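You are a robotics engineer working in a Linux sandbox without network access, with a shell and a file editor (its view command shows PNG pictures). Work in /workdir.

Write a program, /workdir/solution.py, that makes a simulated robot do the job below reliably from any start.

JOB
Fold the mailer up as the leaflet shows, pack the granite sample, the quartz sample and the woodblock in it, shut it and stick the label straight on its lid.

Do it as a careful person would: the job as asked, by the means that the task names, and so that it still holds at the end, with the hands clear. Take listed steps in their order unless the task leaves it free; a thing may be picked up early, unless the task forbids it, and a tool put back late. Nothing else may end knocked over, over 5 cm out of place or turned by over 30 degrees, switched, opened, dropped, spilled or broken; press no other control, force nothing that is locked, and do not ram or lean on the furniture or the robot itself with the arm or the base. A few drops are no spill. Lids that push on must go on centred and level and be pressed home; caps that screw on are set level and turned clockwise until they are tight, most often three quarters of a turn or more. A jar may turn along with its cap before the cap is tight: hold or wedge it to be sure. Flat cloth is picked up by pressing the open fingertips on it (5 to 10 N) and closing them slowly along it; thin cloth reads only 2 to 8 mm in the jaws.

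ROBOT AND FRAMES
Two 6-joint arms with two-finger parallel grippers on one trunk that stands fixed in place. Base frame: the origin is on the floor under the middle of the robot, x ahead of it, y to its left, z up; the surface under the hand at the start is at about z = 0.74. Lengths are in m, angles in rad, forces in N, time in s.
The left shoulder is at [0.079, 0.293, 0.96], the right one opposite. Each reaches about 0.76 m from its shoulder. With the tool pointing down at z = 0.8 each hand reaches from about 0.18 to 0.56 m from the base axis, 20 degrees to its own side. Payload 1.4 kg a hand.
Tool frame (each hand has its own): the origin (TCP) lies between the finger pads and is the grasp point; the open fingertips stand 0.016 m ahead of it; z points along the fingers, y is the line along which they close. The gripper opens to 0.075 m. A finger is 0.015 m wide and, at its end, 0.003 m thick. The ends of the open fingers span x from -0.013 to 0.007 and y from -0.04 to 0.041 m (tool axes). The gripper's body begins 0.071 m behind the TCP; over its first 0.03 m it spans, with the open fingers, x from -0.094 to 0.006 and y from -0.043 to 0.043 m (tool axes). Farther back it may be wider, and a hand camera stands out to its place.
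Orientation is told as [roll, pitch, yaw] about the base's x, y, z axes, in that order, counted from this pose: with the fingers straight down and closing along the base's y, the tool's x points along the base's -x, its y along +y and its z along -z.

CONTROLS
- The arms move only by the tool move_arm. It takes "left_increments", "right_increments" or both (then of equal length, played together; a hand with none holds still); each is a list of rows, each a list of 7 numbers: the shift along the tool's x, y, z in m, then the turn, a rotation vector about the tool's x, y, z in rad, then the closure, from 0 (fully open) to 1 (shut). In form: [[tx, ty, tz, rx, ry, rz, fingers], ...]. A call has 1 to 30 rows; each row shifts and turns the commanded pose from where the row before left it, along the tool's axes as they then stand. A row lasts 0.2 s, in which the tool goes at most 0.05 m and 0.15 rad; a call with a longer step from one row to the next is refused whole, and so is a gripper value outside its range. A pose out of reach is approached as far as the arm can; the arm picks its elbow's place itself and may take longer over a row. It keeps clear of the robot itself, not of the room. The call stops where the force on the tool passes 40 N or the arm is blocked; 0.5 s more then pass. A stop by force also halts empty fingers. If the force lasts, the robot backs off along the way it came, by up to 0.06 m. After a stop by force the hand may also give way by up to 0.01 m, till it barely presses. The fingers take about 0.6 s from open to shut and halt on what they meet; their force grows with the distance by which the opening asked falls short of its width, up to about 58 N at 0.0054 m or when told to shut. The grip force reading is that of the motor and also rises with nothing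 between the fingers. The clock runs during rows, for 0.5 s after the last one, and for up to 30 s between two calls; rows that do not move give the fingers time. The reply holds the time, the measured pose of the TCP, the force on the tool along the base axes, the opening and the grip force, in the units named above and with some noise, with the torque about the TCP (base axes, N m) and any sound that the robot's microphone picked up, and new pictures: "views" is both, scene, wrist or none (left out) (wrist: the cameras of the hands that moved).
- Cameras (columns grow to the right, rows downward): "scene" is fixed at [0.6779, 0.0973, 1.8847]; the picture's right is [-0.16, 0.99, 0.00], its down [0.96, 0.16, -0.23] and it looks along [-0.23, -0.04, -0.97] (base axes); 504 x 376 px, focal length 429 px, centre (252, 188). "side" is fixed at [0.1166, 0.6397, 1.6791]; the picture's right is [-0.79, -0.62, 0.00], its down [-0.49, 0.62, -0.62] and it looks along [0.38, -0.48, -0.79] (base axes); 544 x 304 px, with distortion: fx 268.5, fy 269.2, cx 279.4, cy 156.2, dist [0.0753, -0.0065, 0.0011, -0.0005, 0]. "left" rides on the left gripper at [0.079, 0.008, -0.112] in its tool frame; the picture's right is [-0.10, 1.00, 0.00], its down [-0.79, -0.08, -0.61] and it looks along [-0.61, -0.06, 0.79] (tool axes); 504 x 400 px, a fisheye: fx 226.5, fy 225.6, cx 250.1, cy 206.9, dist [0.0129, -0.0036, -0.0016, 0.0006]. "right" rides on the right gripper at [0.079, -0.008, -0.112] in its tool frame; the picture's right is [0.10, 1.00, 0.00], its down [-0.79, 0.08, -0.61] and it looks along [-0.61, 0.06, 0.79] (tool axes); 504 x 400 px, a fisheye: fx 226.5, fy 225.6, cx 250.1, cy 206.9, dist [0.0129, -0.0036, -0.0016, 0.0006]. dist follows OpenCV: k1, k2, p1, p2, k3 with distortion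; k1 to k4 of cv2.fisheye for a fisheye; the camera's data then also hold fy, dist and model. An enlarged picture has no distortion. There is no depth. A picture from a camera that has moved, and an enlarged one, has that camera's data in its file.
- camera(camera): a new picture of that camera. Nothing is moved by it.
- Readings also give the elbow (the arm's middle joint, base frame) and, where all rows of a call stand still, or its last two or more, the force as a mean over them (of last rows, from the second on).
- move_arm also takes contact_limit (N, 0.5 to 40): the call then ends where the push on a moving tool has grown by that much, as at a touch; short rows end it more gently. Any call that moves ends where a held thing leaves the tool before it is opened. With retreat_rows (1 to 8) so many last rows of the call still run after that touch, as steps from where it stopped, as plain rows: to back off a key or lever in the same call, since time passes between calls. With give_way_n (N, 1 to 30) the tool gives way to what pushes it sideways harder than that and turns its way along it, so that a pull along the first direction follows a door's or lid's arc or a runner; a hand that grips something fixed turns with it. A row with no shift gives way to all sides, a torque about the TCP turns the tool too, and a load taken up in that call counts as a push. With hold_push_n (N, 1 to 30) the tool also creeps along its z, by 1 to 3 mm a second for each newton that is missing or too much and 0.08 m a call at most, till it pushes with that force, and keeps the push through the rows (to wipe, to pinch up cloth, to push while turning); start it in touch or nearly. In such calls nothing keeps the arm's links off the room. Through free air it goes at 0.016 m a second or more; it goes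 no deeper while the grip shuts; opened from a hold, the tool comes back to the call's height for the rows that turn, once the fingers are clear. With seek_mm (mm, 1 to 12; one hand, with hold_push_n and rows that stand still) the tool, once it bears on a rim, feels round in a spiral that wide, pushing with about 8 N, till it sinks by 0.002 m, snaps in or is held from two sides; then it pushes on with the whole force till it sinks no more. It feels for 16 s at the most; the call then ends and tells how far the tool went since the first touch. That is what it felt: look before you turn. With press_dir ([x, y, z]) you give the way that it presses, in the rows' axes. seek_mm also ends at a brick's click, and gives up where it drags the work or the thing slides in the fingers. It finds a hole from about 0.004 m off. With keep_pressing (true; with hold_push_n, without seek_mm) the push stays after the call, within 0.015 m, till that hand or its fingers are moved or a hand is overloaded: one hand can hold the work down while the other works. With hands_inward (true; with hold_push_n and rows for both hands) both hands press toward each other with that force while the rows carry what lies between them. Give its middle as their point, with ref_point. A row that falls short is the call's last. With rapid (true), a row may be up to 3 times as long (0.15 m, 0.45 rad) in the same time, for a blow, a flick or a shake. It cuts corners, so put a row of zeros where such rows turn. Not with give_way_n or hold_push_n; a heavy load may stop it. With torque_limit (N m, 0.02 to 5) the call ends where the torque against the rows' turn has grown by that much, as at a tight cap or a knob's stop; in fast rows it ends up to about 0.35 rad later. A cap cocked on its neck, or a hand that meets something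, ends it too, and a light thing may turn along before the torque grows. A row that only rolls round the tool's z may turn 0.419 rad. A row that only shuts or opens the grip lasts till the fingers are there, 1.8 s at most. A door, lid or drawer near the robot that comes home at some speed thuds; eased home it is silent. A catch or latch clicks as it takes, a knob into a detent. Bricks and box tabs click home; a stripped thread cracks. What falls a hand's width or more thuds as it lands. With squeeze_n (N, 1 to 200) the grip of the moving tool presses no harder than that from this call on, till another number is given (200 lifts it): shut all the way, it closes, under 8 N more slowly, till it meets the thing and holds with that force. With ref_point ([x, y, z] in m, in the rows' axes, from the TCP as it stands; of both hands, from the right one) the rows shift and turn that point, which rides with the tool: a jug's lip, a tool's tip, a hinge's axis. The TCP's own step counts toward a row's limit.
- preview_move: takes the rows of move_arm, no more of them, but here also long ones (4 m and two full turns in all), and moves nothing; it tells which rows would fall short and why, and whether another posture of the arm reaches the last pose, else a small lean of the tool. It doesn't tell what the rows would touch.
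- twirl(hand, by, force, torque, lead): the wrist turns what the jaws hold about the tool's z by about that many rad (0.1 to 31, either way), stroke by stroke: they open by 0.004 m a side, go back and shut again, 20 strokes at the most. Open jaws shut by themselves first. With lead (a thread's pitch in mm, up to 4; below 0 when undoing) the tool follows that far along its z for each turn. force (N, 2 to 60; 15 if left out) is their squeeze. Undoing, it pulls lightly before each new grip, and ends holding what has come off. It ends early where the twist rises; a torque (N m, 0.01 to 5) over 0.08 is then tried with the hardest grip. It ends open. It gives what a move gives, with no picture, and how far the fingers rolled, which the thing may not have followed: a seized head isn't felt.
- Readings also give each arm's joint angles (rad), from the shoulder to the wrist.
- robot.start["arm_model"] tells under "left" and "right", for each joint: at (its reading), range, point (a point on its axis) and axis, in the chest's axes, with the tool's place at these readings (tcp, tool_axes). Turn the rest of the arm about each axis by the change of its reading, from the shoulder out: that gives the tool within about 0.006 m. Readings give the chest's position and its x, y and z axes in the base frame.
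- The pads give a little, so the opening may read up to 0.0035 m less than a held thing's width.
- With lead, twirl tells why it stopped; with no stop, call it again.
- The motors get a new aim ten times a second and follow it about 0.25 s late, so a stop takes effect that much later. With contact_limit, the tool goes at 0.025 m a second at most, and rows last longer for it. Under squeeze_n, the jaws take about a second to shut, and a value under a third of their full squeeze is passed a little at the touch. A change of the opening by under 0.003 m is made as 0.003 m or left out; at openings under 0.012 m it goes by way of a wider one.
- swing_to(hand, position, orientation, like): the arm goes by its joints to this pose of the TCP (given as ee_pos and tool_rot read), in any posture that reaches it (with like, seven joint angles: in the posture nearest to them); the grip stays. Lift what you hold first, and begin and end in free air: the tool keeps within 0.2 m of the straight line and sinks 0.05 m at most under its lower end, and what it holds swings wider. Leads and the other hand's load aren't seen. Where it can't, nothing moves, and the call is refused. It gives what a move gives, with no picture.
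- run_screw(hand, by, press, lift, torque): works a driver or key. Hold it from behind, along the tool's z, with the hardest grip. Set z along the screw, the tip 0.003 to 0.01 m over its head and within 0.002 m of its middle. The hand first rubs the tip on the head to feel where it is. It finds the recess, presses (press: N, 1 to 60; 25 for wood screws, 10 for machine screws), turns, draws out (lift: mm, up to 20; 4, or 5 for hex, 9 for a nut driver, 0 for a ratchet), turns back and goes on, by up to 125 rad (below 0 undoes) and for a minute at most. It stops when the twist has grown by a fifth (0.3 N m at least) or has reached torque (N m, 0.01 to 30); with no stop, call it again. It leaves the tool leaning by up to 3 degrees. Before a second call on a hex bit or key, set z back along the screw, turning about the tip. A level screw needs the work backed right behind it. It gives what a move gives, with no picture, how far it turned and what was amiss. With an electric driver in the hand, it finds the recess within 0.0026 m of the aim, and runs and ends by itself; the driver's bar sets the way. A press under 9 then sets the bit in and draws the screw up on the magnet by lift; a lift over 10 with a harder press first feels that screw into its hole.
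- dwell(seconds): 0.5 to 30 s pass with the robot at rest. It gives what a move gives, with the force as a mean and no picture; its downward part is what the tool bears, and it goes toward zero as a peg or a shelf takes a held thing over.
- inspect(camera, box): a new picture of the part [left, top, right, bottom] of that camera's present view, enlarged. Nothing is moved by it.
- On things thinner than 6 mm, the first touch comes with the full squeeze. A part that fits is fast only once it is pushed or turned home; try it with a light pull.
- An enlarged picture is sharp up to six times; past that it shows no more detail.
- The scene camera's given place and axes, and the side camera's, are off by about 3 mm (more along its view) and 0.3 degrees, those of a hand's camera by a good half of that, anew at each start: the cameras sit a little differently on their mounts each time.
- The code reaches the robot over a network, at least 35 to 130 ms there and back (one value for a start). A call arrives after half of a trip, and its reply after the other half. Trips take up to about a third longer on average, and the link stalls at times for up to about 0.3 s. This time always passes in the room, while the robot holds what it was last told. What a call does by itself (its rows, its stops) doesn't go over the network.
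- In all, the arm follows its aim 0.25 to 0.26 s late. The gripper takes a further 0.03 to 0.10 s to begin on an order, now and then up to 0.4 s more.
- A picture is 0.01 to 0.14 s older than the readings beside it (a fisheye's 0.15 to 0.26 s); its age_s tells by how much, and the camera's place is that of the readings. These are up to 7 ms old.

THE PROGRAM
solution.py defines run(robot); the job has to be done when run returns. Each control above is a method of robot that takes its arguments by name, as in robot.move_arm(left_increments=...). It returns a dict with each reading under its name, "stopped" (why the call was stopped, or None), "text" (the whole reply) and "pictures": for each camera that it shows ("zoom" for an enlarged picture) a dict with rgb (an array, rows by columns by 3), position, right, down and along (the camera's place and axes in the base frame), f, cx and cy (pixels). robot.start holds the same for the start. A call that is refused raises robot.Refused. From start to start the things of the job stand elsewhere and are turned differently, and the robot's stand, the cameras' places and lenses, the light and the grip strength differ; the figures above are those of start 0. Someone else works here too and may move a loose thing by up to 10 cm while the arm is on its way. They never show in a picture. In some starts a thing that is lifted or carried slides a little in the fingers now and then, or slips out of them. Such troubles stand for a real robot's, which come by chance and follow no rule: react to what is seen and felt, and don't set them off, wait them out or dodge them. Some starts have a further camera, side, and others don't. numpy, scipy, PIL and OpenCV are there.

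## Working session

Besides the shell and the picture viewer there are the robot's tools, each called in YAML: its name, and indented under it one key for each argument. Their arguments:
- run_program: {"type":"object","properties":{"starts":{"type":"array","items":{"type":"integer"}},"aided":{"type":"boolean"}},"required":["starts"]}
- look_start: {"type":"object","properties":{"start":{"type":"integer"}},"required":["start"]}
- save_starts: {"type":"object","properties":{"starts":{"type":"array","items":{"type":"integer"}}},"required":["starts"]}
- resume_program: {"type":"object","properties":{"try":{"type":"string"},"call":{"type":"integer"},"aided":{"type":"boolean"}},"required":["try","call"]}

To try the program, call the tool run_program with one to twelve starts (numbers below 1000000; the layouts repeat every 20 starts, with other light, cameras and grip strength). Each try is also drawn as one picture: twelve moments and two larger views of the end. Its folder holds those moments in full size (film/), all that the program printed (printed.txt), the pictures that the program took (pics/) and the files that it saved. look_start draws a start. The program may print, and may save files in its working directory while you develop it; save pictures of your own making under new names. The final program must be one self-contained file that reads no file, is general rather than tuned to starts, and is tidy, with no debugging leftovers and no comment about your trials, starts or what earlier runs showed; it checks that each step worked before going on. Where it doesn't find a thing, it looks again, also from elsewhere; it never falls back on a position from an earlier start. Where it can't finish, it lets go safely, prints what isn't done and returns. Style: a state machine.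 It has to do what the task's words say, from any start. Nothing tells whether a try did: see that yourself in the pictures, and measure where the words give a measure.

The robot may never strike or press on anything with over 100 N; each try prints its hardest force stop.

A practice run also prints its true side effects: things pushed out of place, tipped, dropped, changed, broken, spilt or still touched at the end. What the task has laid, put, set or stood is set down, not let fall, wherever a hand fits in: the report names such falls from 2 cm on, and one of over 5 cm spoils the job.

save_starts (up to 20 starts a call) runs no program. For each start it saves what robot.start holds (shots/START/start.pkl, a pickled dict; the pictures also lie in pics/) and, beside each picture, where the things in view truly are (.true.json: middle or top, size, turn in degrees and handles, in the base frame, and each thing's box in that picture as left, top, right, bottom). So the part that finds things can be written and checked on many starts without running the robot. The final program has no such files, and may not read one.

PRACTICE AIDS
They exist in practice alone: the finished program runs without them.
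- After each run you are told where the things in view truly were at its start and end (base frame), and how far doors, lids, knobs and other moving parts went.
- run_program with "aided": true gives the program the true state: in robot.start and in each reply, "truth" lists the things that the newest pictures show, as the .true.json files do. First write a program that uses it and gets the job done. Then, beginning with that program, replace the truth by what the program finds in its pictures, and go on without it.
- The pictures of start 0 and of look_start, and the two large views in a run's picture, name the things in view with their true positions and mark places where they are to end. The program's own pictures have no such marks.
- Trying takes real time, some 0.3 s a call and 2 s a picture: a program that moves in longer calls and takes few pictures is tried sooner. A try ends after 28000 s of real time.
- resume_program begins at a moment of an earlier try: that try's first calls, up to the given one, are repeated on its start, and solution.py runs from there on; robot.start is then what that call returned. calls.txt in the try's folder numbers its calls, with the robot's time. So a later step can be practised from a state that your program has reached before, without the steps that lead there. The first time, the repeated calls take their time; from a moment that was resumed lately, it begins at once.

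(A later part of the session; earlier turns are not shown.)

```bash
cd /workdir; wc -l src/*.py; cat src/j_lid.py
```

```text
   111 src/a_kin.py
    55 src/b_cam.py
   132 src/c_model.py
   155 src/d_track.py
   150 src/d_u_things.py
   356 src/e_rig.py
   172 src/g_work.py
   327 src/g_x_arrange.py
   423 src/h_fold.py
    85 src/i_pack.py
   171 src/j_lid.py
   128 src/k_label.py
    53 src/l_run.py
  2318 total


COVER = Flap((0, 59, 64.5), (0, 0, 1), 114.4, (0, -1, 0))


class Closing(Packing):
    """The states that bend the lid's flaps and shut it."""

    def twist_wing(self):
        """Pushed from behind, a wing takes the lid along; so it is gripped from above and twisted forward first."""
        flap = Flap(COVER.at(self.angle("lid"), 70) + (92, 0, 0), (1, 0, 0), 54.5, (0, -1, 0))

        def grip(angle, out=0.0):
            pose = 90 - angle, 40, 0
            return dict(at=flap.at(angle, 31) + out * hand_up(pose), tool=pose)

        start = self.angle("wing")
        self.work([dict(at=(200, 0, 180), tool=(60, 35, 0), gap=50, pad=0), grip(start, 55), dict(grip(start), pace=15),
                   dict(gap=0, rows=4)], rest=2, squeeze_n=200)
        self.note("gripped")
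        self.require_grip(self.hand, "the wing")
        self.work([grip(a) for a in sweep(start, 105, 6)], rest=2)
        self.note("twisted", (self.hand, "side"))
        self.work([grip(a) for a in sweep(105, 57, 7)] + [dict(gap=30, rows=3), grip(57, 55)], rest=1)
        self.note("wing let go")
        self.mailer = self.mailer.folded({self.hand + " wing": 53})

    def push_wing(self):
        """The shut fingertips come from the side and swing the wing on until it nearly meets the lid."""
        flap = Flap(COVER.at(self.angle("lid"), 55) + (92, 0, 0), (1, 0, 0), 54.5, (0, -1, 0))

        def finger(a, force=1.7):
            at = flap.at(a, 42, np.interp(a, (0, 70), (8, 3))) - (0, 4 * cos_sin(a)[0] * bool(force), 0)
            return dict(at=at, push=flap.push(a, 0, force),
                        tool=blend(a, (0, 60, 110, 165), [(0, 4, 60), (0, 12, 58), (0, 40, 45), (0, 58, 20)]))

        start = self.angle("wing") - 30
        first = finger(start, 0)
        self.work([dict(first, at=first["at"] + (60, -20, 25), gap=0, pad=0), dict(at=first["at"] + (40, 0, 0)), first])
        self.work([finger(a) for a in sweep(start + 20, 162, 9)], rest=2)
        self.note("wing")
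        if np.linalg.norm(self.place_of(self.hand) - self.aim_of(self.hand)) > 14:
            raise Trouble(f"the {self.hand} wing does not bend over")
        self.rig.wait(8)
        self.work([finger(a, 0) for a in sweep(162, 75, 22)] + [dict(at=(150, -10, 135))], rest=2)
        self.note("wing bent", (self.hand, "side"))
        self.mailer = self.mailer.folded({self.hand + " wing": 95})

    def wings(self):
        """Bends one wing."""
        self.hand = "left" if self.mailer.angles["left wing"] < 80 else "right"
        self.in_work = "lid", self.hand + " wing"
        self.steady()
        if self.angle("wing") < 38:
            self.twist_wing()
        self.push_wing()
        if self.hand == "right":
            return "tuck"
        self.work(helper=self.let_go_of_front())
        return "wings"

    @staticmethod
    def tuck_flap(lid, u=0.0):
        """The tuck flap for a lid shut by so many degrees; its angle counts from upright."""
        return Flap(COVER.at(lid, COVER.length) + (u, 0, 0), (0, 0, 1), 57.6, (0, -1, 0))

    def tuck(self):
        """The tuck flap is taken by its corner and cranked over."""
        self.hand, self.in_work = "right", ("lid", "tuck")
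        if self.angle("tuck") > 35:
            return "shut"
        self.steady()
        leaning, start = self.angle("lid"), max(self.angle("tuck"), 0)

        def grip(angle, out=0.0, force=0.0):
            lid = np.interp(angle, (start, 40, 105), (leaning, 0, -27))
            pose = rot(EY, -math.radians(lid + angle)) @ tool(90, 48)
            at = self.tuck_flap(lid, 46).at(lid + angle, 32) - out * rot(EZ, math.pi / 2) @ pose[:, 2]
            return dict(at=at, tool=pose, push=(0, force * (1.2 - lid / 20), 0))

        self.work([dict(at=(170, 20, 200), tool=(60, 45, 0)), dict(grip(start, 60), gap=70, pad=0), dict(grip(start), pace=15),
                   dict(gap=0, rows=4)], rest=2, squeeze_n=200)
        self.note("gripped", (self.hand, "side"))
        self.require_grip(self.hand, "the tuck flap")
        self.work([grip(a, force=1) for a in sweep(start, 105, 6)], rest=1)
        self.note("cranked", (self.hand, "side"))
        if np.linalg.norm(self.place_of(self.hand) - self.aim_of(self.hand)) > 28:
            raise Trouble("the tuck flap does not bend over")
        self.rig.wait(10)
        self.work([grip(a) for a in sweep(105, 60, 8)] + [dict(gap=30, rows=3), grip(60, 60)], rest=1)
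        self.note("tuck bent", (self.hand, "side"))
        self.mailer = self.mailer.folded({"lid": -5, "tuck": 59})
        return "shut"

    def astride(self, lid, tuck, gap=46, bending=2.6, closing=0.0, further=0.0):
        """The waypoint with one fingertip on the tuck flap and the other finger behind the lid."""
        flap, swing = self.tuck_flap(lid, 40), np.interp(lid, (5, 60), (-4, 28))
        radius = np.interp(lid, (10, 50, 70), (45, 43, 34)) + further
        return dict(at=flap.at(lid + tuck, radius, 1.5) + (0, 0, 3), tool=rot(EY, -math.radians(swing)) @ tool(90, 42), gap=gap, pad=1,
                    push=flap.push(lid + tuck, 0, bending) + COVER.push(lid, 0, closing), rows=3)

    def give_up_lid(self, why):
        """Lets the lid come back and takes the hand out of its way."""
        self.work([dict(push=(0, 0, 0), gap=72, rows=3), dict(at=(40, min(self.aim_of(self.hand)[1] + 20, 10), 240), pace=15)])
        raise Trouble(why)

    def bend_tuck_in(self, lid, tuck):
        """The fingertip lands on the tuck flap and pushes it down; the lid gives way a little meanwhile."""
        for further in (-3, -11):
            first, bending = self.astride(lid, tuck, 68, 0, further=further), 2.6 * 47 / (45 + further)
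            above = dict(first, at=first["at"] + (0, 0, 22))
            self.work([above], rest=2)
            miss = (self.place_of(self.hand) - self.aim_of(self.hand)) * (0, 1, 0)
            self.note("over", (self.hand, "side"))
            way = [first, dict(first, push=(0, 0, -2)), self.astride(lid + 6, tuck + 13, 68, 0.85 * bending, further=further)]
            way += [self.astride(lid + shut, bent, gap, bending, further=further)
                    for shut, bent, gap in ((5, max(90, tuck + 25), 66), (4, 102, 64), (3, 114, 62))]
            self.work([dict(point, at=point["at"] - miss) for point in way], rest=2)
            bent = self.glance({"lid": (lid + 4, lid + 19), "tuck": (114, 85, 55)})["tuck"]
            self.note("pushed %.0f" % bent, (self.hand, "side"))
            if bent > 78 and self.place_of(self.hand)[2] > self.aim_of(self.hand)[2] - 8:
                return
            u, v, z = self.place_of(self.hand)
            self.work([dict(at=(u, v, z), push=(0, 0, 0), rows=2), dict(at=(u, above["at"][1] - 24, z), gap=75, pace=12),
                       dict(at=above["at"] - (0, 24, 0), pace=12)])
        self.give_up_lid("the fingertip has slid off the tuck flap")

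    def draw_lid_down(self, start):
        """The jaws draw the lid down until the tuck flap is inside, pulling the harder the more they trail.

        They narrow while the flap's edge passes the front wall, and more so if it has come down on it."""
        marks = start + 8, *(a for a in (17, 26, 35, 44, 52, 59, 65, 70) if a > start + 12)
        for narrowest in (41, 37, 33):
            extra = 0.0
            for lid in marks:
                closing = np.interp(lid - max(start, 0), (10, 20, 35, 45), (1.6, 2.4, 3.0, 3.6)) + extra
                tuck, gap, bending = blend(lid, (35, 44, 52, 62, 72), (
                    (109, 45, 2.7), (111, narrowest, 2.2), (113, narrowest, 1.8), (113, narrowest, 1.8), (108, 46, 1.8)))
                self.work([self.astride(lid, tuck, gap, bending, closing, -3 * (lid < 55))], rest=1, squeeze_n=8)
                self.note("pushed %d %.1f" % (lid, closing), (self.hand, "side") if lid in (35, 59, 70) else None)
                lag = self.aim_of(self.hand) - self.place_of(self.hand)
                extra = np.clip(extra + 0.09 * lag @ COVER.along(lid + 70), -1, 2.5)
            if lag[2] > -9:
                return
            self.work([self.astride(a, 113, narrowest, 1, 1) for a in (58, 46)], rest=2)
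            marks = 46, 52, 59, 65, 70
        self.give_up_lid("the tuck flap has come down on the front wall")

    def shut(self):
        """One fingertip keeps the tuck flap bent in while the other draws the lid down, and then presses it home."""
        self.hand, self.in_work = "right", ("lid", "tuck")
        cover = Flap(COVER.crease + (40, 0, 0), COVER.out, COVER.length, COVER.up)
        self.work([dict(at=(130, -10, 235), tool=(70, 45, 0))], self.let_go_of_front() if self.pressing("left") else (), rest=2)
        self.observe(self.hand, {"lid": (self.angle("lid"), 15, 30, 55), "tuck": 60})
        if self.angle("lid") > 45:
            raise Trouble("the lid hangs too low for its flap to be tucked in")
        self.bend_tuck_in(self.angle("lid"), self.angle("tuck"))
        self.draw_lid_down(self.angle("lid"))
        self.work([dict(at=cover.at(75, 88, 4.5), tool=rot(EY, -0.2) @ tool(90, 40), pad=-1, push=(0, -1, -3), rows=3),
                   dict(at=cover.at(81, 93, 4.5), tool=(90, 36, 0), gap=50, rows=3)], rest=1)
        self.note("opened", (self.hand, "side"))
        self.work([dict(at=cover.at(90, 95, 3), pace=5, push=(0, 0, -4)), dict(push=(0, 0, -8), rows=2)], rest=2)
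        self.note("pressed", (self.hand, "side"))
        if abs(self.place_of(self.hand)[2] - 68) > 7:
            self.give_up_lid("the lid does not go home")
        self.work(self.lift_off("right", 130) + [dict(at=(130, -50, 130), tool=(60, 25, 0))], rest=2, squeeze_n=200)
        self.mailer = self.mailer.folded({"tuck": 88})
        self.observe(self.hand, {"lid": (91, 65, 45, 25)})
        self.note("shut", ("side", "scene"))
        self.require("lid", 84)
        return "take_label"
```

```bash
cd /workdir; cat src/h_fold.py
```

```text
FRONT_HOLD = (-52, 28, -26)
FRONT_WALL = Flap((80, -59, 1.5), (0, -1, 0), 63)
FRONT_POSES = [(92, 2, -19), (90, 35, -18)]
ROLL_V = -12


class Folding(Arranging):
    """The states that make a tray of the blank."""

    def hold(self, u, v, push, pose):
        """The helper presses the floor down with its shut fingertips."""
        z = CARD + 6 * cos_sin(pose[1])[1]
        self.work(helper=land(u, v, z, push, over=self.aim_of(OTHER[self.hand])[2], tool=pose, gap=0, pad=0))
        self.note("hold")

    def pry(self, flap, inward, onward, top, pose=None, spin=0.0):
        """Lifts a flat panel's edge by the friction of an open finger's pad, far enough for a crease to keep some.

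        With `spin` the hand, held as `pose`, turns along by that share of the panel's angle."""
        reach, outside = flap.length, flap.at(0, flap.length + 11)
        way = [dict(at=(*outside[:2], 14)), dict(at=(*outside[:2], -1), pace=4), dict(push=(0, 0, -4), rows=2),
               dict(at=flap.at(0, reach + 5, 1.5), push=(0, 0, -2), rows=2),
               dict(at=flap.at(0, reach, 1.5), push=flap.push(0, 4, -2), rows=3),
               dict(push=flap.push(0, inward, -2), rows=3)]
        for a in sweep(0, top, 3)[1:]:
            way.append(dict(at=flap.at(a, reach - 6 * spin * (a / top) ** 2) - (0, 0, 1.5),
                            push=flap.push(a, inward, onward * min(1, 0.3 + a / 13))))
            if spin:
                way[-1]["tool"] = rot(EX, -math.radians(spin * a)) @ tool(*pose)
        self.work(way, rest=2)
        self.note("pried")
        self.work([dict(push=(0, 0, 0), rows=2), dict(at=flap.at(top, reach + 14), rows=2)], rest=2)

    def catch(self, flap, angle, poses, depth, need, inward, top=50, gap=26):
        """Takes a free edge onto the pad of an open finger, `depth` above its tip, and lifts it from `angle` to `top`.

        The hand goes from the first of its two poses toward the second; `need` is the push that the crease takes."""
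        reach, under = flap.length, hand_up(poses[0]) * depth
        edge, beside = flap.at(angle, reach), flap.at(0, reach + 9)
        gaps = self.arms[self.hand].aim["gap"] / MM, gap
        way = [dict(at=(*beside[:2], max(edge[2] - under[2], 0) + 22), tool=poses[0]),
               dict(at=(*beside[:2], edge[2] - under[2]), pace=4),
               dict(at=edge - under, push=flap.push(angle, min(inward, 2), 0), pace=5), dict(rows=2)]
        for a in sweep(angle, max(angle, top), 5)[1:]:
            share = min(1, (a - angle) / 15)
            way.append(dict(at=flap.at(a, reach) - under, push=flap.push(a, max(min(inward, 2), share * inward), share * need),
                            tool=blend(a, (30, 90), poses), gap=np.interp(a, (20, 60), gaps)))
        self.work(way)
        self.note("caught")

    def lay_over(self, flap, poses, radius, need, last, gap=26):
        """Pushes a caught panel over to `last` with the fingertip, and lets it come back."""
        self.work([dict(at=flap.at(a, radius, 1.5), push=flap.push(a, 0, 1.2 * need), tool=blend(a, (30, 90), poses), gap=gap)
                   for a in sweep(60, last, 9)], rest=2)
        self.note("folded")
        self.let_back(flap, radius, last)

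    def let_back(self, flap, radius, angle):
        way = [dict(at=flap.at(a, radius, 1.5), push=(0, 0, 0), gap=np.interp(a, (80, 120), (45, 26))) for a in sweep(angle, 70, 16)]
        self.work(way + [dict(at=(*flap.at(70, radius)[:2], flap.length + 32))], rest=2)

    def front_overhangs(self):
        return self.mailer.at(80, -122, 0)[0] < self.edge - 0.003

    def start_front(self):
        """The front wall is too stiff to be pried up. Its ear is not, and lets a pad slide in as far as the wall's corner."""
        ear, spot, pose = "right front ear", (10, -5), (106, 2, -26)
        self.hand, self.in_work = "right", ("front", ear)
        if self.front_overhangs() or self.angle("front") > 25:
            return "front_wall"
        self.work([dict(at=(166, -80, 100), tool=(-18, 8, 8), pad=-1, gap=40)], [dict(at=(*spot, 100), tool=FRONT_HOLD, gap=0, pad=0)])
        self.work([dict(at=(166, -80, 50))], [dict(at=(*spot, 40))], rest=2)
        self.observe(self.hand)
        if self.angle("front") > 6:
            self.work([dict(at=(166, -80, 100))])
            return "front_wall"
        self.hold(*spot, 19, FRONT_HOLD)
        for push, enough in ((4, 16 if self.attempt else 8), (5, 8)):
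            if self.angle(ear) < enough:
                self.pry(Flap((99.8, -80, 1.5), (1, 0, 0), 55.2), push, 0.9, 36 + 4 * self.attempt)
                self.observe(self.hand, {ear: (12, 0, 25)})
        self.require(ear, 7)
        self.work([dict(at=(160, -100, 70)), dict(at=(124, -133, 45), tool=pose, pad=1, gap=70)], rest=2)
        self.observe(self.hand, {ear: self.angle(ear)})
        self.work([dict(at=(124, -129, 14), tool=pose), dict(at=(124, -129, -1), pace=4), dict(push=(0, 0, -2), rows=2),
                   dict(push=(0, 0, -0.5))], [dict(push=(1.5, -3, -19))], rest=1)
        z = self.place_of(self.hand)[2] - 1.5 * min(self.attempt, 2)
        self.work([dict(at=(124, -118, z), tool=pose, push=(0, 2.5, 0), pace=3), dict(rows=2)]
                  + [dict(at=(u, -118, z + 0.5), push=(-0.6 * n, n, 0.35 * n), pace=4) for u, n in ((116, 3), (108, 4.2), (100, 5.5))], rest=2)
        self.note("zipped")
        wall, under = Flap((self.place_of(self.hand)[0], -59, 1.5), (0, -1, 0), 63), hand_up((92, 2, -26)) * 6
        self.work([dict(at=wall.at(a, 63) - under, push=wall.push(a, 4.5, min(3.5, a / 4)) - (2, 0, 0), rows=1 + (a < 8))
                   for a in sweep(7, 42, 5)], rest=1)
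        self.note("lifted")
        self.work([dict(at=wall.at(20, 63) - under, push=(0, 0, 0), rows=4), dict(at=wall.at(20, 76) - under, rows=2),
                   dict(at=(80, -133, 40), tool=FRONT_POSES[0], gap=75)], [dict(rows=4)] + self.lift_off("left", 40), rest=2)
        self.observe(self.hand, {"front": (15, 0), ear: self.angle(ear)})
        self.require("front", 5)
        return "front_wall"

    def catch_front(self):
        """The helper holds the floor down out of the wall's way, and the front wall is taken from below."""
        spot = 37, 30
        over = [dict(at=(*spot, np.clip(self.aim_of("left")[2], 40, 100)), tool=FRONT_HOLD, gap=0, pad=0)]
        if self.aim_of("right")[2] < 60:
            self.work(helper=over)
        else:
            self.work([dict(at=(80, -133, 100), tool=FRONT_POSES[0], pad=1, gap=75)], over)
            self.work([dict(at=(80, -133, 40 + self.angle("front") / 2))], [dict(at=(*spot, 40))], rest=2)
            self.observe(self.hand)
        self.hold(*spot, 19, FRONT_HOLD)
        self.work(helper=[dict(push=(0, -3, -19), rows=2)])
        depth = 15 if self.front_overhangs() else min(15, FRONT_WALL.at(self.angle("front"), 63)[2] - 3)
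        self.catch(FRONT_WALL, self.angle("front"), FRONT_POSES, depth, 3.5, 4.1, gap=75)

    def front_wall(self):
        """The front wall is bent well over and held there, so that it stands by itself.

        Its ear jams against the side panel on the way and lifts the floor; so the floor is held lightly then,
        and the wall is pushed harder until the ear gives."""
        def finger(a, force, radius=49):
            return dict(at=wall.at(a, radius, 1.5), push=wall.push(a, 0, force), tool=blend(a, (30, 90), FRONT_POSES),
                        gap=np.interp(a, (60, 90), (75, 26)))

        def braced(force, weight=10):
            return [dict(push=(0, -0.7 * force, -weight), rows=2)]

        self.hand, self.in_work = "right", ("front",)
        wall, aim, force = FRONT_WALL, 96, 4.5
        self.catch_front()
        self.work([finger(a, force) for a in sweep(60, aim, 9)], rest=2)
        for _ in range(12):
            _, v, z = self.place_of(self.hand) - wall.crease
            reached = math.degrees(math.atan2(z, -v))
            if reached > 122:
                break
            aim, force = reached + 10, np.clip(force + 0.15 * (aim - reached), 4.5, 10)
            self.work([dict(finger(aim, force), rows=2)], braced(force), rest=2)
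            self.note("forced %.1f" % force)
        self.work([finger(a, 7.5, 52) for a in sweep(132, 148, 6)], braced(2, 15), rest=2)
        self.rig.wait(15)
        self.note("folded")
        self.let_back(wall, 52, 148)
        self.observe(self.hand, {"front": (88, 55, 15), "right front ear": (-8, 10)})
        self.work(helper=self.lift_off("left"))
        self.require("front", 72)
        return "ears"

    def ears(self):
        """Folds the two ears of one side."""
        self.hand = "right" if self.mailer.angles["right back ear"] < 65 else "left"
        self.work([dict(at=(150, -70, 100), tool=(-30, 25, 10), gap=0, pad=0)],
                  [dict(at=(-60, 25, 110), tool=(-95, 38, 0), gap=0, pad=0)], rest=2)
        self.observe(self.hand, {"front": self.angle("front")})
        self.hold(-60, 25, 18, (-95, 38, 0))
        for part, fold in (("front ear", self.front_ear), ("back ear", self.back_ear)):
            self.in_work = (f"{self.hand} {part}",)
            if self.angle(part) < 65:
                fold()
                self.require(*self.in_work, 65)
        self.work(self.lift_off(self.hand), self.lift_off(OTHER[self.hand]))
        return "ears" if self.hand == "right" else "straighten"

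    def front_ear(self):
        """The shut fingertips swing the ear round, low down so that the soft wall is hardly pushed."""
        name, wall = self.hand + " front ear", Flap((99.8, -59, 1.5), (0, -1, 0), 63)
        angle = self.mailer.angles["front"]
        flap = Flap(wall.at(angle, 17), (1, 0, 0), 55, wall.along(angle + 90))

        def finger(a, behind=3.5):
            return dict(at=flap.at(a, 42, behind), tool=blend(a, (0, 156), [(-62, 20, 12), (58, 20, 24)]))

        first = finger(0, 21)
        way = [dict(first, at=first["at"] + (0, 0, 70)), first]
        self.work(way + [dict(finger(a), push=flap.push(a, 0, 1.3)) for a in sweep(0, 156, 12)], rest=3)
        self.note("ear folded")
        way = [dict(finger(a), push=(0, 0, 0)) for a in sweep(156, 65, 24)]
        self.work(way + [dict(at=finger(65)["at"] + (10, 0, 75))], rest=2)
        self.observe(self.hand, {name: (82, 30), "front": angle})

    def back_ear(self):
        name, flap = self.hand + " back ear", Flap((99.8, 85, 1.5), (1, 0, 0), 55.2)
        self.work([dict(at=(166, 85, 90), tool=(-15, 17, 8), pad=-1, gap=50), dict(at=(166, 85, 50))], rest=2)
        self.observe(self.hand)
        for inward in (4, 6):
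            if self.angle(name) < 7:
                self.pry(flap, inward, 0.9, 42)
                self.observe(self.hand, {name: (16, 0)})
        self.require(name, 7)
        poses = [(0, 27, 20), (0, 27, 8)]
        self.catch(flap, self.angle(name), poses, min(15, flap.at(self.angle(name), 55)[2] - 3), 0.9, 2.5)
        self.lay_over(flap, poses, 44, 0.9, 158)
        self.observe(self.hand, {name: (84, 45, 16)})

    def sides(self):
        """Bends one side half way up."""
        self.hand = "right" if self.mailer.angles["right outer"] < 28 else "left"
        self.in_work = outer, top = self.hand + " outer", self.hand + " top"
        flap, pose = Flap((103.3, 0, 1.5), (1, 0, 0), 131.2), (-18, 8, 8)

        def bend():
            return self.angle("top") + self.angle("inner")

        def edge():
            return self.side_point(self.angle("outer"), bend(), 68) - flap.crease

        self.work([dict(at=(245, 0, 140), tool=pose, pad=-1, gap=70)], [dict(at=(-50, 8, 140), tool=(-35, 20, -8), gap=0, pad=0)])
        self.work([dict(at=(245, 0, 50 + edge()[2]))], rest=2)
        self.observe(self.hand)
        self.hold(-50, 8, 16, (-35, 20, -8))
        for inward in (5, 6):
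            if edge()[2] < 6:
                self.pry(flap, inward, 0.75, 42, pose, 0.8)
                self.observe(self.hand, {outer: 4, top: (18, 0)})
        u, _, z = edge()
        if z < 6:
            raise Trouble(f"the {self.hand} side does not come up")
        flap, poses = Flap(flap.crease, flap.out, math.hypot(u, z) - 1), [(0, 24, 25), (0, 24, 14)]
        self.catch(flap, math.degrees(math.atan2(z, u)), poses, min(28, z - 1.5), 0.7, np.interp(bend(), (8, 28), (2.2, 0.9)), gap=34)
        self.lay_over(flap, poses, flap.length - 20, 0.7, 102 + bend() / 2, gap=34)
        self.observe(self.hand, {outer: (45, 5), top: self.angle("top")})
        self.work(helper=self.lift_off(OTHER[self.hand], 140))
        self.require(outer, 28)
        return "sides" if self.hand == "right" else "to_last_place"

    @staticmethod
    def side_point(outer, bend, radius, behind=0.0, v=0.0):
        """A place on a side's inner wall, for the outer wall's angle and the bend at its top."""
        crease = Flap((103.3, v, 1.5), (1, 0, 0), 63).at(outer, 63)
        strip = Flap(crease, (1, 0, 0), 6.9).at(outer + min(bend, 90), 6.9)
        return Flap(strip, (1, 0, 0), 61.3).at(outer + bend, radius - 6.9, behind)

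    def nudge_front(self):
        """The work on the ears and sides leaves the front wall leaning out; it is held upright for a while."""
        self.hand, self.in_work = "left", ("front",)
        self.work([dict(at=(60, -92, 110), tool=(35, 20, 0), gap=0, pad=0)], [dict(at=(-50, 8, 120), tool=(-35, 20, -8), gap=0, pad=0)], rest=2)
        self.observe(self.hand, {"front": self.angle("front")})
        self.hold(-50, 8, 12, (-35, 20, -8))
        self.work([dict(at=(60, -92, 45)), dict(at=(60, -70, 45), push=(0, 1.2, 0), pace=4)], rest=2)
        self.note("nudged")
        self.rig.wait(10)
        self.work([dict(at=(60, -90, 45), push=(0, 0, 0), pace=4), dict(at=(60, -90, 110))], self.lift_off("right", 130), rest=2)
        self.observe(self.hand, {"front": 86})
        return "back_wall"

    def back_wall(self):
        """The back wall is cranked up by its ear, which may turn but not slide in the jaws, and is kept there."""
        if self.seated("left"):
            return "second_side"
        self.hand, self.in_work = "right", ("back",)
        wall, start = Flap((99.8, 59, 1.5), (0, 1, 0), 63), np.clip(self.angle("back"), 0, 90)

        def grip(angle, force=0.0):
            tilt, splay = np.interp(angle, (0, 85), (14, 45)), np.interp(angle, (0, 25, 60, 90), (7, 12, 12, 2))
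            lean = splay * cos_sin(angle)[0] / cos_sin(tilt)[0]
            pose = splay * cos_sin(angle)[1] - lean * cos_sin(tilt)[1], tilt, lean
            return dict(at=wall.at(angle, 45, -44) - 5 * hand_up(pose) + (0.75 * splay, 0, 0), tool=pose,
                        push=wall.push(angle + 44, 0, force))

        first = grip(start)
        self.work([dict(first, at=first["at"] + (0, -20, 70), gap=34, pad=0)],
                  [dict(at=(45, -15, 130), tool=(-10, 24, -26), gap=0, pad=0)], rest=2)
        self.observe(self.hand, {"right back ear": self.mailer.angles["right back ear"]})
        self.hold(45, -15, 20, (-10, 24, -26))
        self.work([dict(first, pace=12)])
        for squeeze in (2, 7, 12):
            self.work([dict(gap=0, rows=5)], rest=2, squeeze_n=squeeze)
            self.note("gripped %d" % squeeze)
            if self.arms[self.hand].squeeze > 7.5:
                break
        self.require_grip(self.hand, "the back wall's ear")
        force, marks = 6.5, (start, *(a for a in (30, 55, 75) if a > start), 92, 92, 92)
        for begin, end in zip(marks, marks[1:]):
            way = [grip(a, force) for a in sweep(begin, end, 5)]
            self.work(way, [dict(push=(0, -0.7 * point["push"][1], -20)) for point in way], rest=1)
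            self.note("cranked")
            lag = (way[-1]["at"] - self.place_of(self.hand)) @ wall.along(end + 134)
            if end > 90 and lag < 5:
                break
            force = min(force + 0.2 * lag, 12)
        else:
            raise Trouble("the back wall does not stand up")
        self.work([dict(push=(0, 0, -10), rows=4)], [dict(push=(0, 0, -20), rows=4)], rest=2)
        self.work([dict(rows=3)], squeeze_n=200)
        self.note("pressed")
        self.require_grip(self.hand, "the back wall's ear")
        self.mailer = self.mailer.folded({"back": 90})
        self.work(helper=[dict(push=(0, 0, 0)), dict(at=(25, -28, 70)), dict(at=(-30, -50, 140))])
        self.note("held", ("right", "left", "side"))
        return "first_side"

    def roll(self):
        """Stands a side up and rolls its inner wall in, until the tabs click into the floor's slots."""
        outer = self.hand + " outer"
        self.work([dict(at=(190, ROLL_V, 150), tool=(14, 28, 0), pad=1, gap=24)], rest=2)
        self.observe(self.hand, {outer: self.angle("outer"), "back": (90, 45, 22)})
        self.require("back", 80)
        self.in_work = (outer, self.hand + " top", "back") if self.hand == "left" else (outer, self.hand + " top")
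        self.clicks_before.setdefault(self.hand, self.rig.clicks)
        for tries in range(5):
            bend = self.angle("top") + self.angle("inner")
            if bend < 70:
                self.stand_open_side(bend)
                self.roll_in((bend, max(bend + 15, 35), 85, 135), 52)
            else:
                self.stand_rolled_side()
                self.roll_in((112, 118, 125, 150), 28)
            self.seat()
            if not self.seated(self.hand):
                self.size_up_side()
                if self.angle("outer") > 75 and tries > 1:
                    self.press_side()
            if self.seated(self.hand):
                return self.heed_clicks()
        raise Trouble(f"the {self.hand} side's tabs do not click home")

    def stand_open_side(self, bend):
        """The back of the inner finger pushes a side upright by its inner wall."""
        first = self.angle("outer")
        beside = self.side_point(first, bend, 71)[0] + 24
        way = [dict(at=(beside, ROLL_V, 150)), dict(at=(beside, ROLL_V, self.side_point(first, bend, 46)[2]))]
        way += [dict(at=self.side_point(a, bend, 52, 5, ROLL_V), push=(-1, 0, 0), gap=np.interp(a, (55, 85), (24, 70)))
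                for a in sweep(first, 90, 8)]
        self.work(way, rest=1)
        self.note("stood")

    def stand_rolled_side(self):
        """The outer finger pushes a side that has sprung open upright, while the inner one passes over it."""
        wall, first = Flap((103.3, ROLL_V, 1.5), (1, 0, 0), 63), min(self.angle("outer"), 85)
        beside = wall.at(first, 63)[0] + 16
        way = [dict(at=(beside, ROLL_V, 100), tool=(0, 26, 38), pad=-1, gap=60), dict(at=(beside, ROLL_V, wall.at(first, 54)[2]), pace=10)]
        way += [dict(at=wall.at(a, 54, 1.5), push=wall.push(a, 0, 1.5)) for a in sweep(first, 92, 8)]
        self.work(way + [dict(at=wall.at(92, 57, 1.5), tool=(0, 28, 0), gap=36, rows=6)], rest=1)
        self.note("stood again")

    def roll_in(self, marks, first_radius):
        """The inner fingertip folds the inner wall down. It pushes close to the top, so that both creases there bend."""
        def finger(b):
            radius = np.interp(b, marks, (first_radius, 28, 28, 58))
            at, force, (c, s) = self.side_point(90, b, radius, 3, ROLL_V), np.interp(radius, (28, 58), (3.2, 1.6)), cos_sin(b)
            return dict(at=at, pad=1, gap=min(75, np.interp(b, (125, 160), (125, 112)) - at[0]),
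                        push=(-force * c, 0, -force * s - 1.2 * (marks[0] < b < 70)), rows=1 + (b < marks[1] + 3),
                        tool=(np.interp(b, (120, 160), (14, 0)), 28, np.interp(b, (50, 85, 115, 160), (0, -9, -9, 0))))

        for first, last in ((marks[0], marks[2]), (marks[2] + 5, 172)):
            self.work([finger(b) for b in sweep(first, last, 6)])
            self.note("rolling")
        self.work([dict(at=(98, ROLL_V, 22), pad=0, gap=22, push=(0, 0, 0), rows=3)], rest=1)
        self.note("rolled")

    def seat(self):
        """The jaws pinch the double wall and slide down it, which takes the tabs to their slots and pushes them in."""
        for squeeze in (13, 16, 11, 14):
            self.work([dict(at=(99, ROLL_V, 24), gap=13, push=(0, 0, 0), rows=2), dict(rows=1)])
            self.work([dict(gap=0, rows=6)], rest=1, squeeze_n=squeeze)
            self.note("pinched %d" % squeeze)
            push = min(2 * self.arms[self.hand].squeeze + 2, 28)
            self.work([dict(at=(99, ROLL_V, self.place_of(self.hand)[2] - 2), push=(0, 0, -push), rows=8)], rest=4)
            self.note("slid down %d" % push)
            u, _, z = self.place_of(self.hand)
            self.work([dict(at=(99, ROLL_V, z), push=(0, 0, 0), rows=4), dict(rows=2), dict(gap=13, rows=3)])
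            if self.seated(self.hand):
                break
        self.work([dict(gap=30, rows=2), dict(at=(u, -20, 88))], rest=2, squeeze_n=200)

    def size_up_side(self):
        """Sees how far a side that has not clicked home has sprung open."""
        outer, top, inner = (f"{self.hand} {part}" for part in ("outer", "top", "inner"))
        self.mailer = self.mailer.folded({top: 60, self.hand + " front ear": 89, self.hand + " back ear": 89})
        standing = self.glance({outer: (90, 52, 15), inner: (100, 70)})[outer]
        self.mailer = self.mailer.folded({outer: standing, top: 38, inner: 82})
        self.note("let go %.0f" % standing)

    def press_side(self):
        """The shut fingertips press a standing side home from above."""
        self.press_on(self.hand, (self.aim_of(self.hand)[0] - 4.5, -14, 69), 5, (100, 0, -20))
        for push in (15, 22):
            if not self.seated(self.hand) and self.place_of(self.hand)[2] > 61:
                self.work([dict(push=(0, 0, -push), rows=3)], rest=2)
                self.note("pressed %d" % push)
        self.work(self.lift_off(self.hand, 100))

    def seated(self, hand):
        return self.rig.clicks > self.clicks_before.get(hand, math.inf)

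    def heed_clicks(self):
        """A side whose tabs have clicked home stands square, and keeps the ears and the walls so."""
        for hand in filter(self.seated, SIDE):
            square = ["front", "back", *(f"{hand} {part}" for part in ("front ear", "back ear", "outer", "top", "inner"))]
            self.mailer = self.mailer.folded(dict.fromkeys(square, 89.5))
            self.in_work = tuple(name for name in self.in_work if name not in square)

    def first_side(self):
        self.hand = "left"
        self.roll()
        self.work(self.lift_off("left", 120), [dict(push=(0, 0, 0), rows=2)])
        self.work(helper=[dict(gap=34, rows=3), dict(at=(-99.8, -30, 150))])
        self.note("released", ("right", "side"))
        return "second_side"

    def steady(self):
        """The helper takes hold of the front wall and bears down on it, unless it does so already."""
        helper = OTHER[self.hand]
        if not self.pressing(helper):
            self.work(helper=[dict(at=(-150, -59, 135), gap=40), dict(at=(-72, -59, 110), tool=(-90, 33, 0), pad=0)], rest=2)
            self.observe(helper)
            self.work(helper=[dict(at=(-66, -59, 85)), dict(at=(-64, -59, 48), pace=10), dict(gap=0, rows=4)], rest=2, squeeze_n=200)
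            self.require_grip(helper, "the front wall")
            self.work(helper=[dict(push=(0, 0, -10), rows=2)], rest=1)
            self.note("hold")

    def let_go_of_front(self):
        return self.lift_off(OTHER[self.hand], 110, 36) + [dict(at=(-170, -59, 135))]

    def second_side(self):
        self.hand = "right"
        if not self.seated("right"):
            self.steady()
            self.roll()
            self.work(self.lift_off("right"), self.let_go_of_front(), rest=2)
        return "pack"
```

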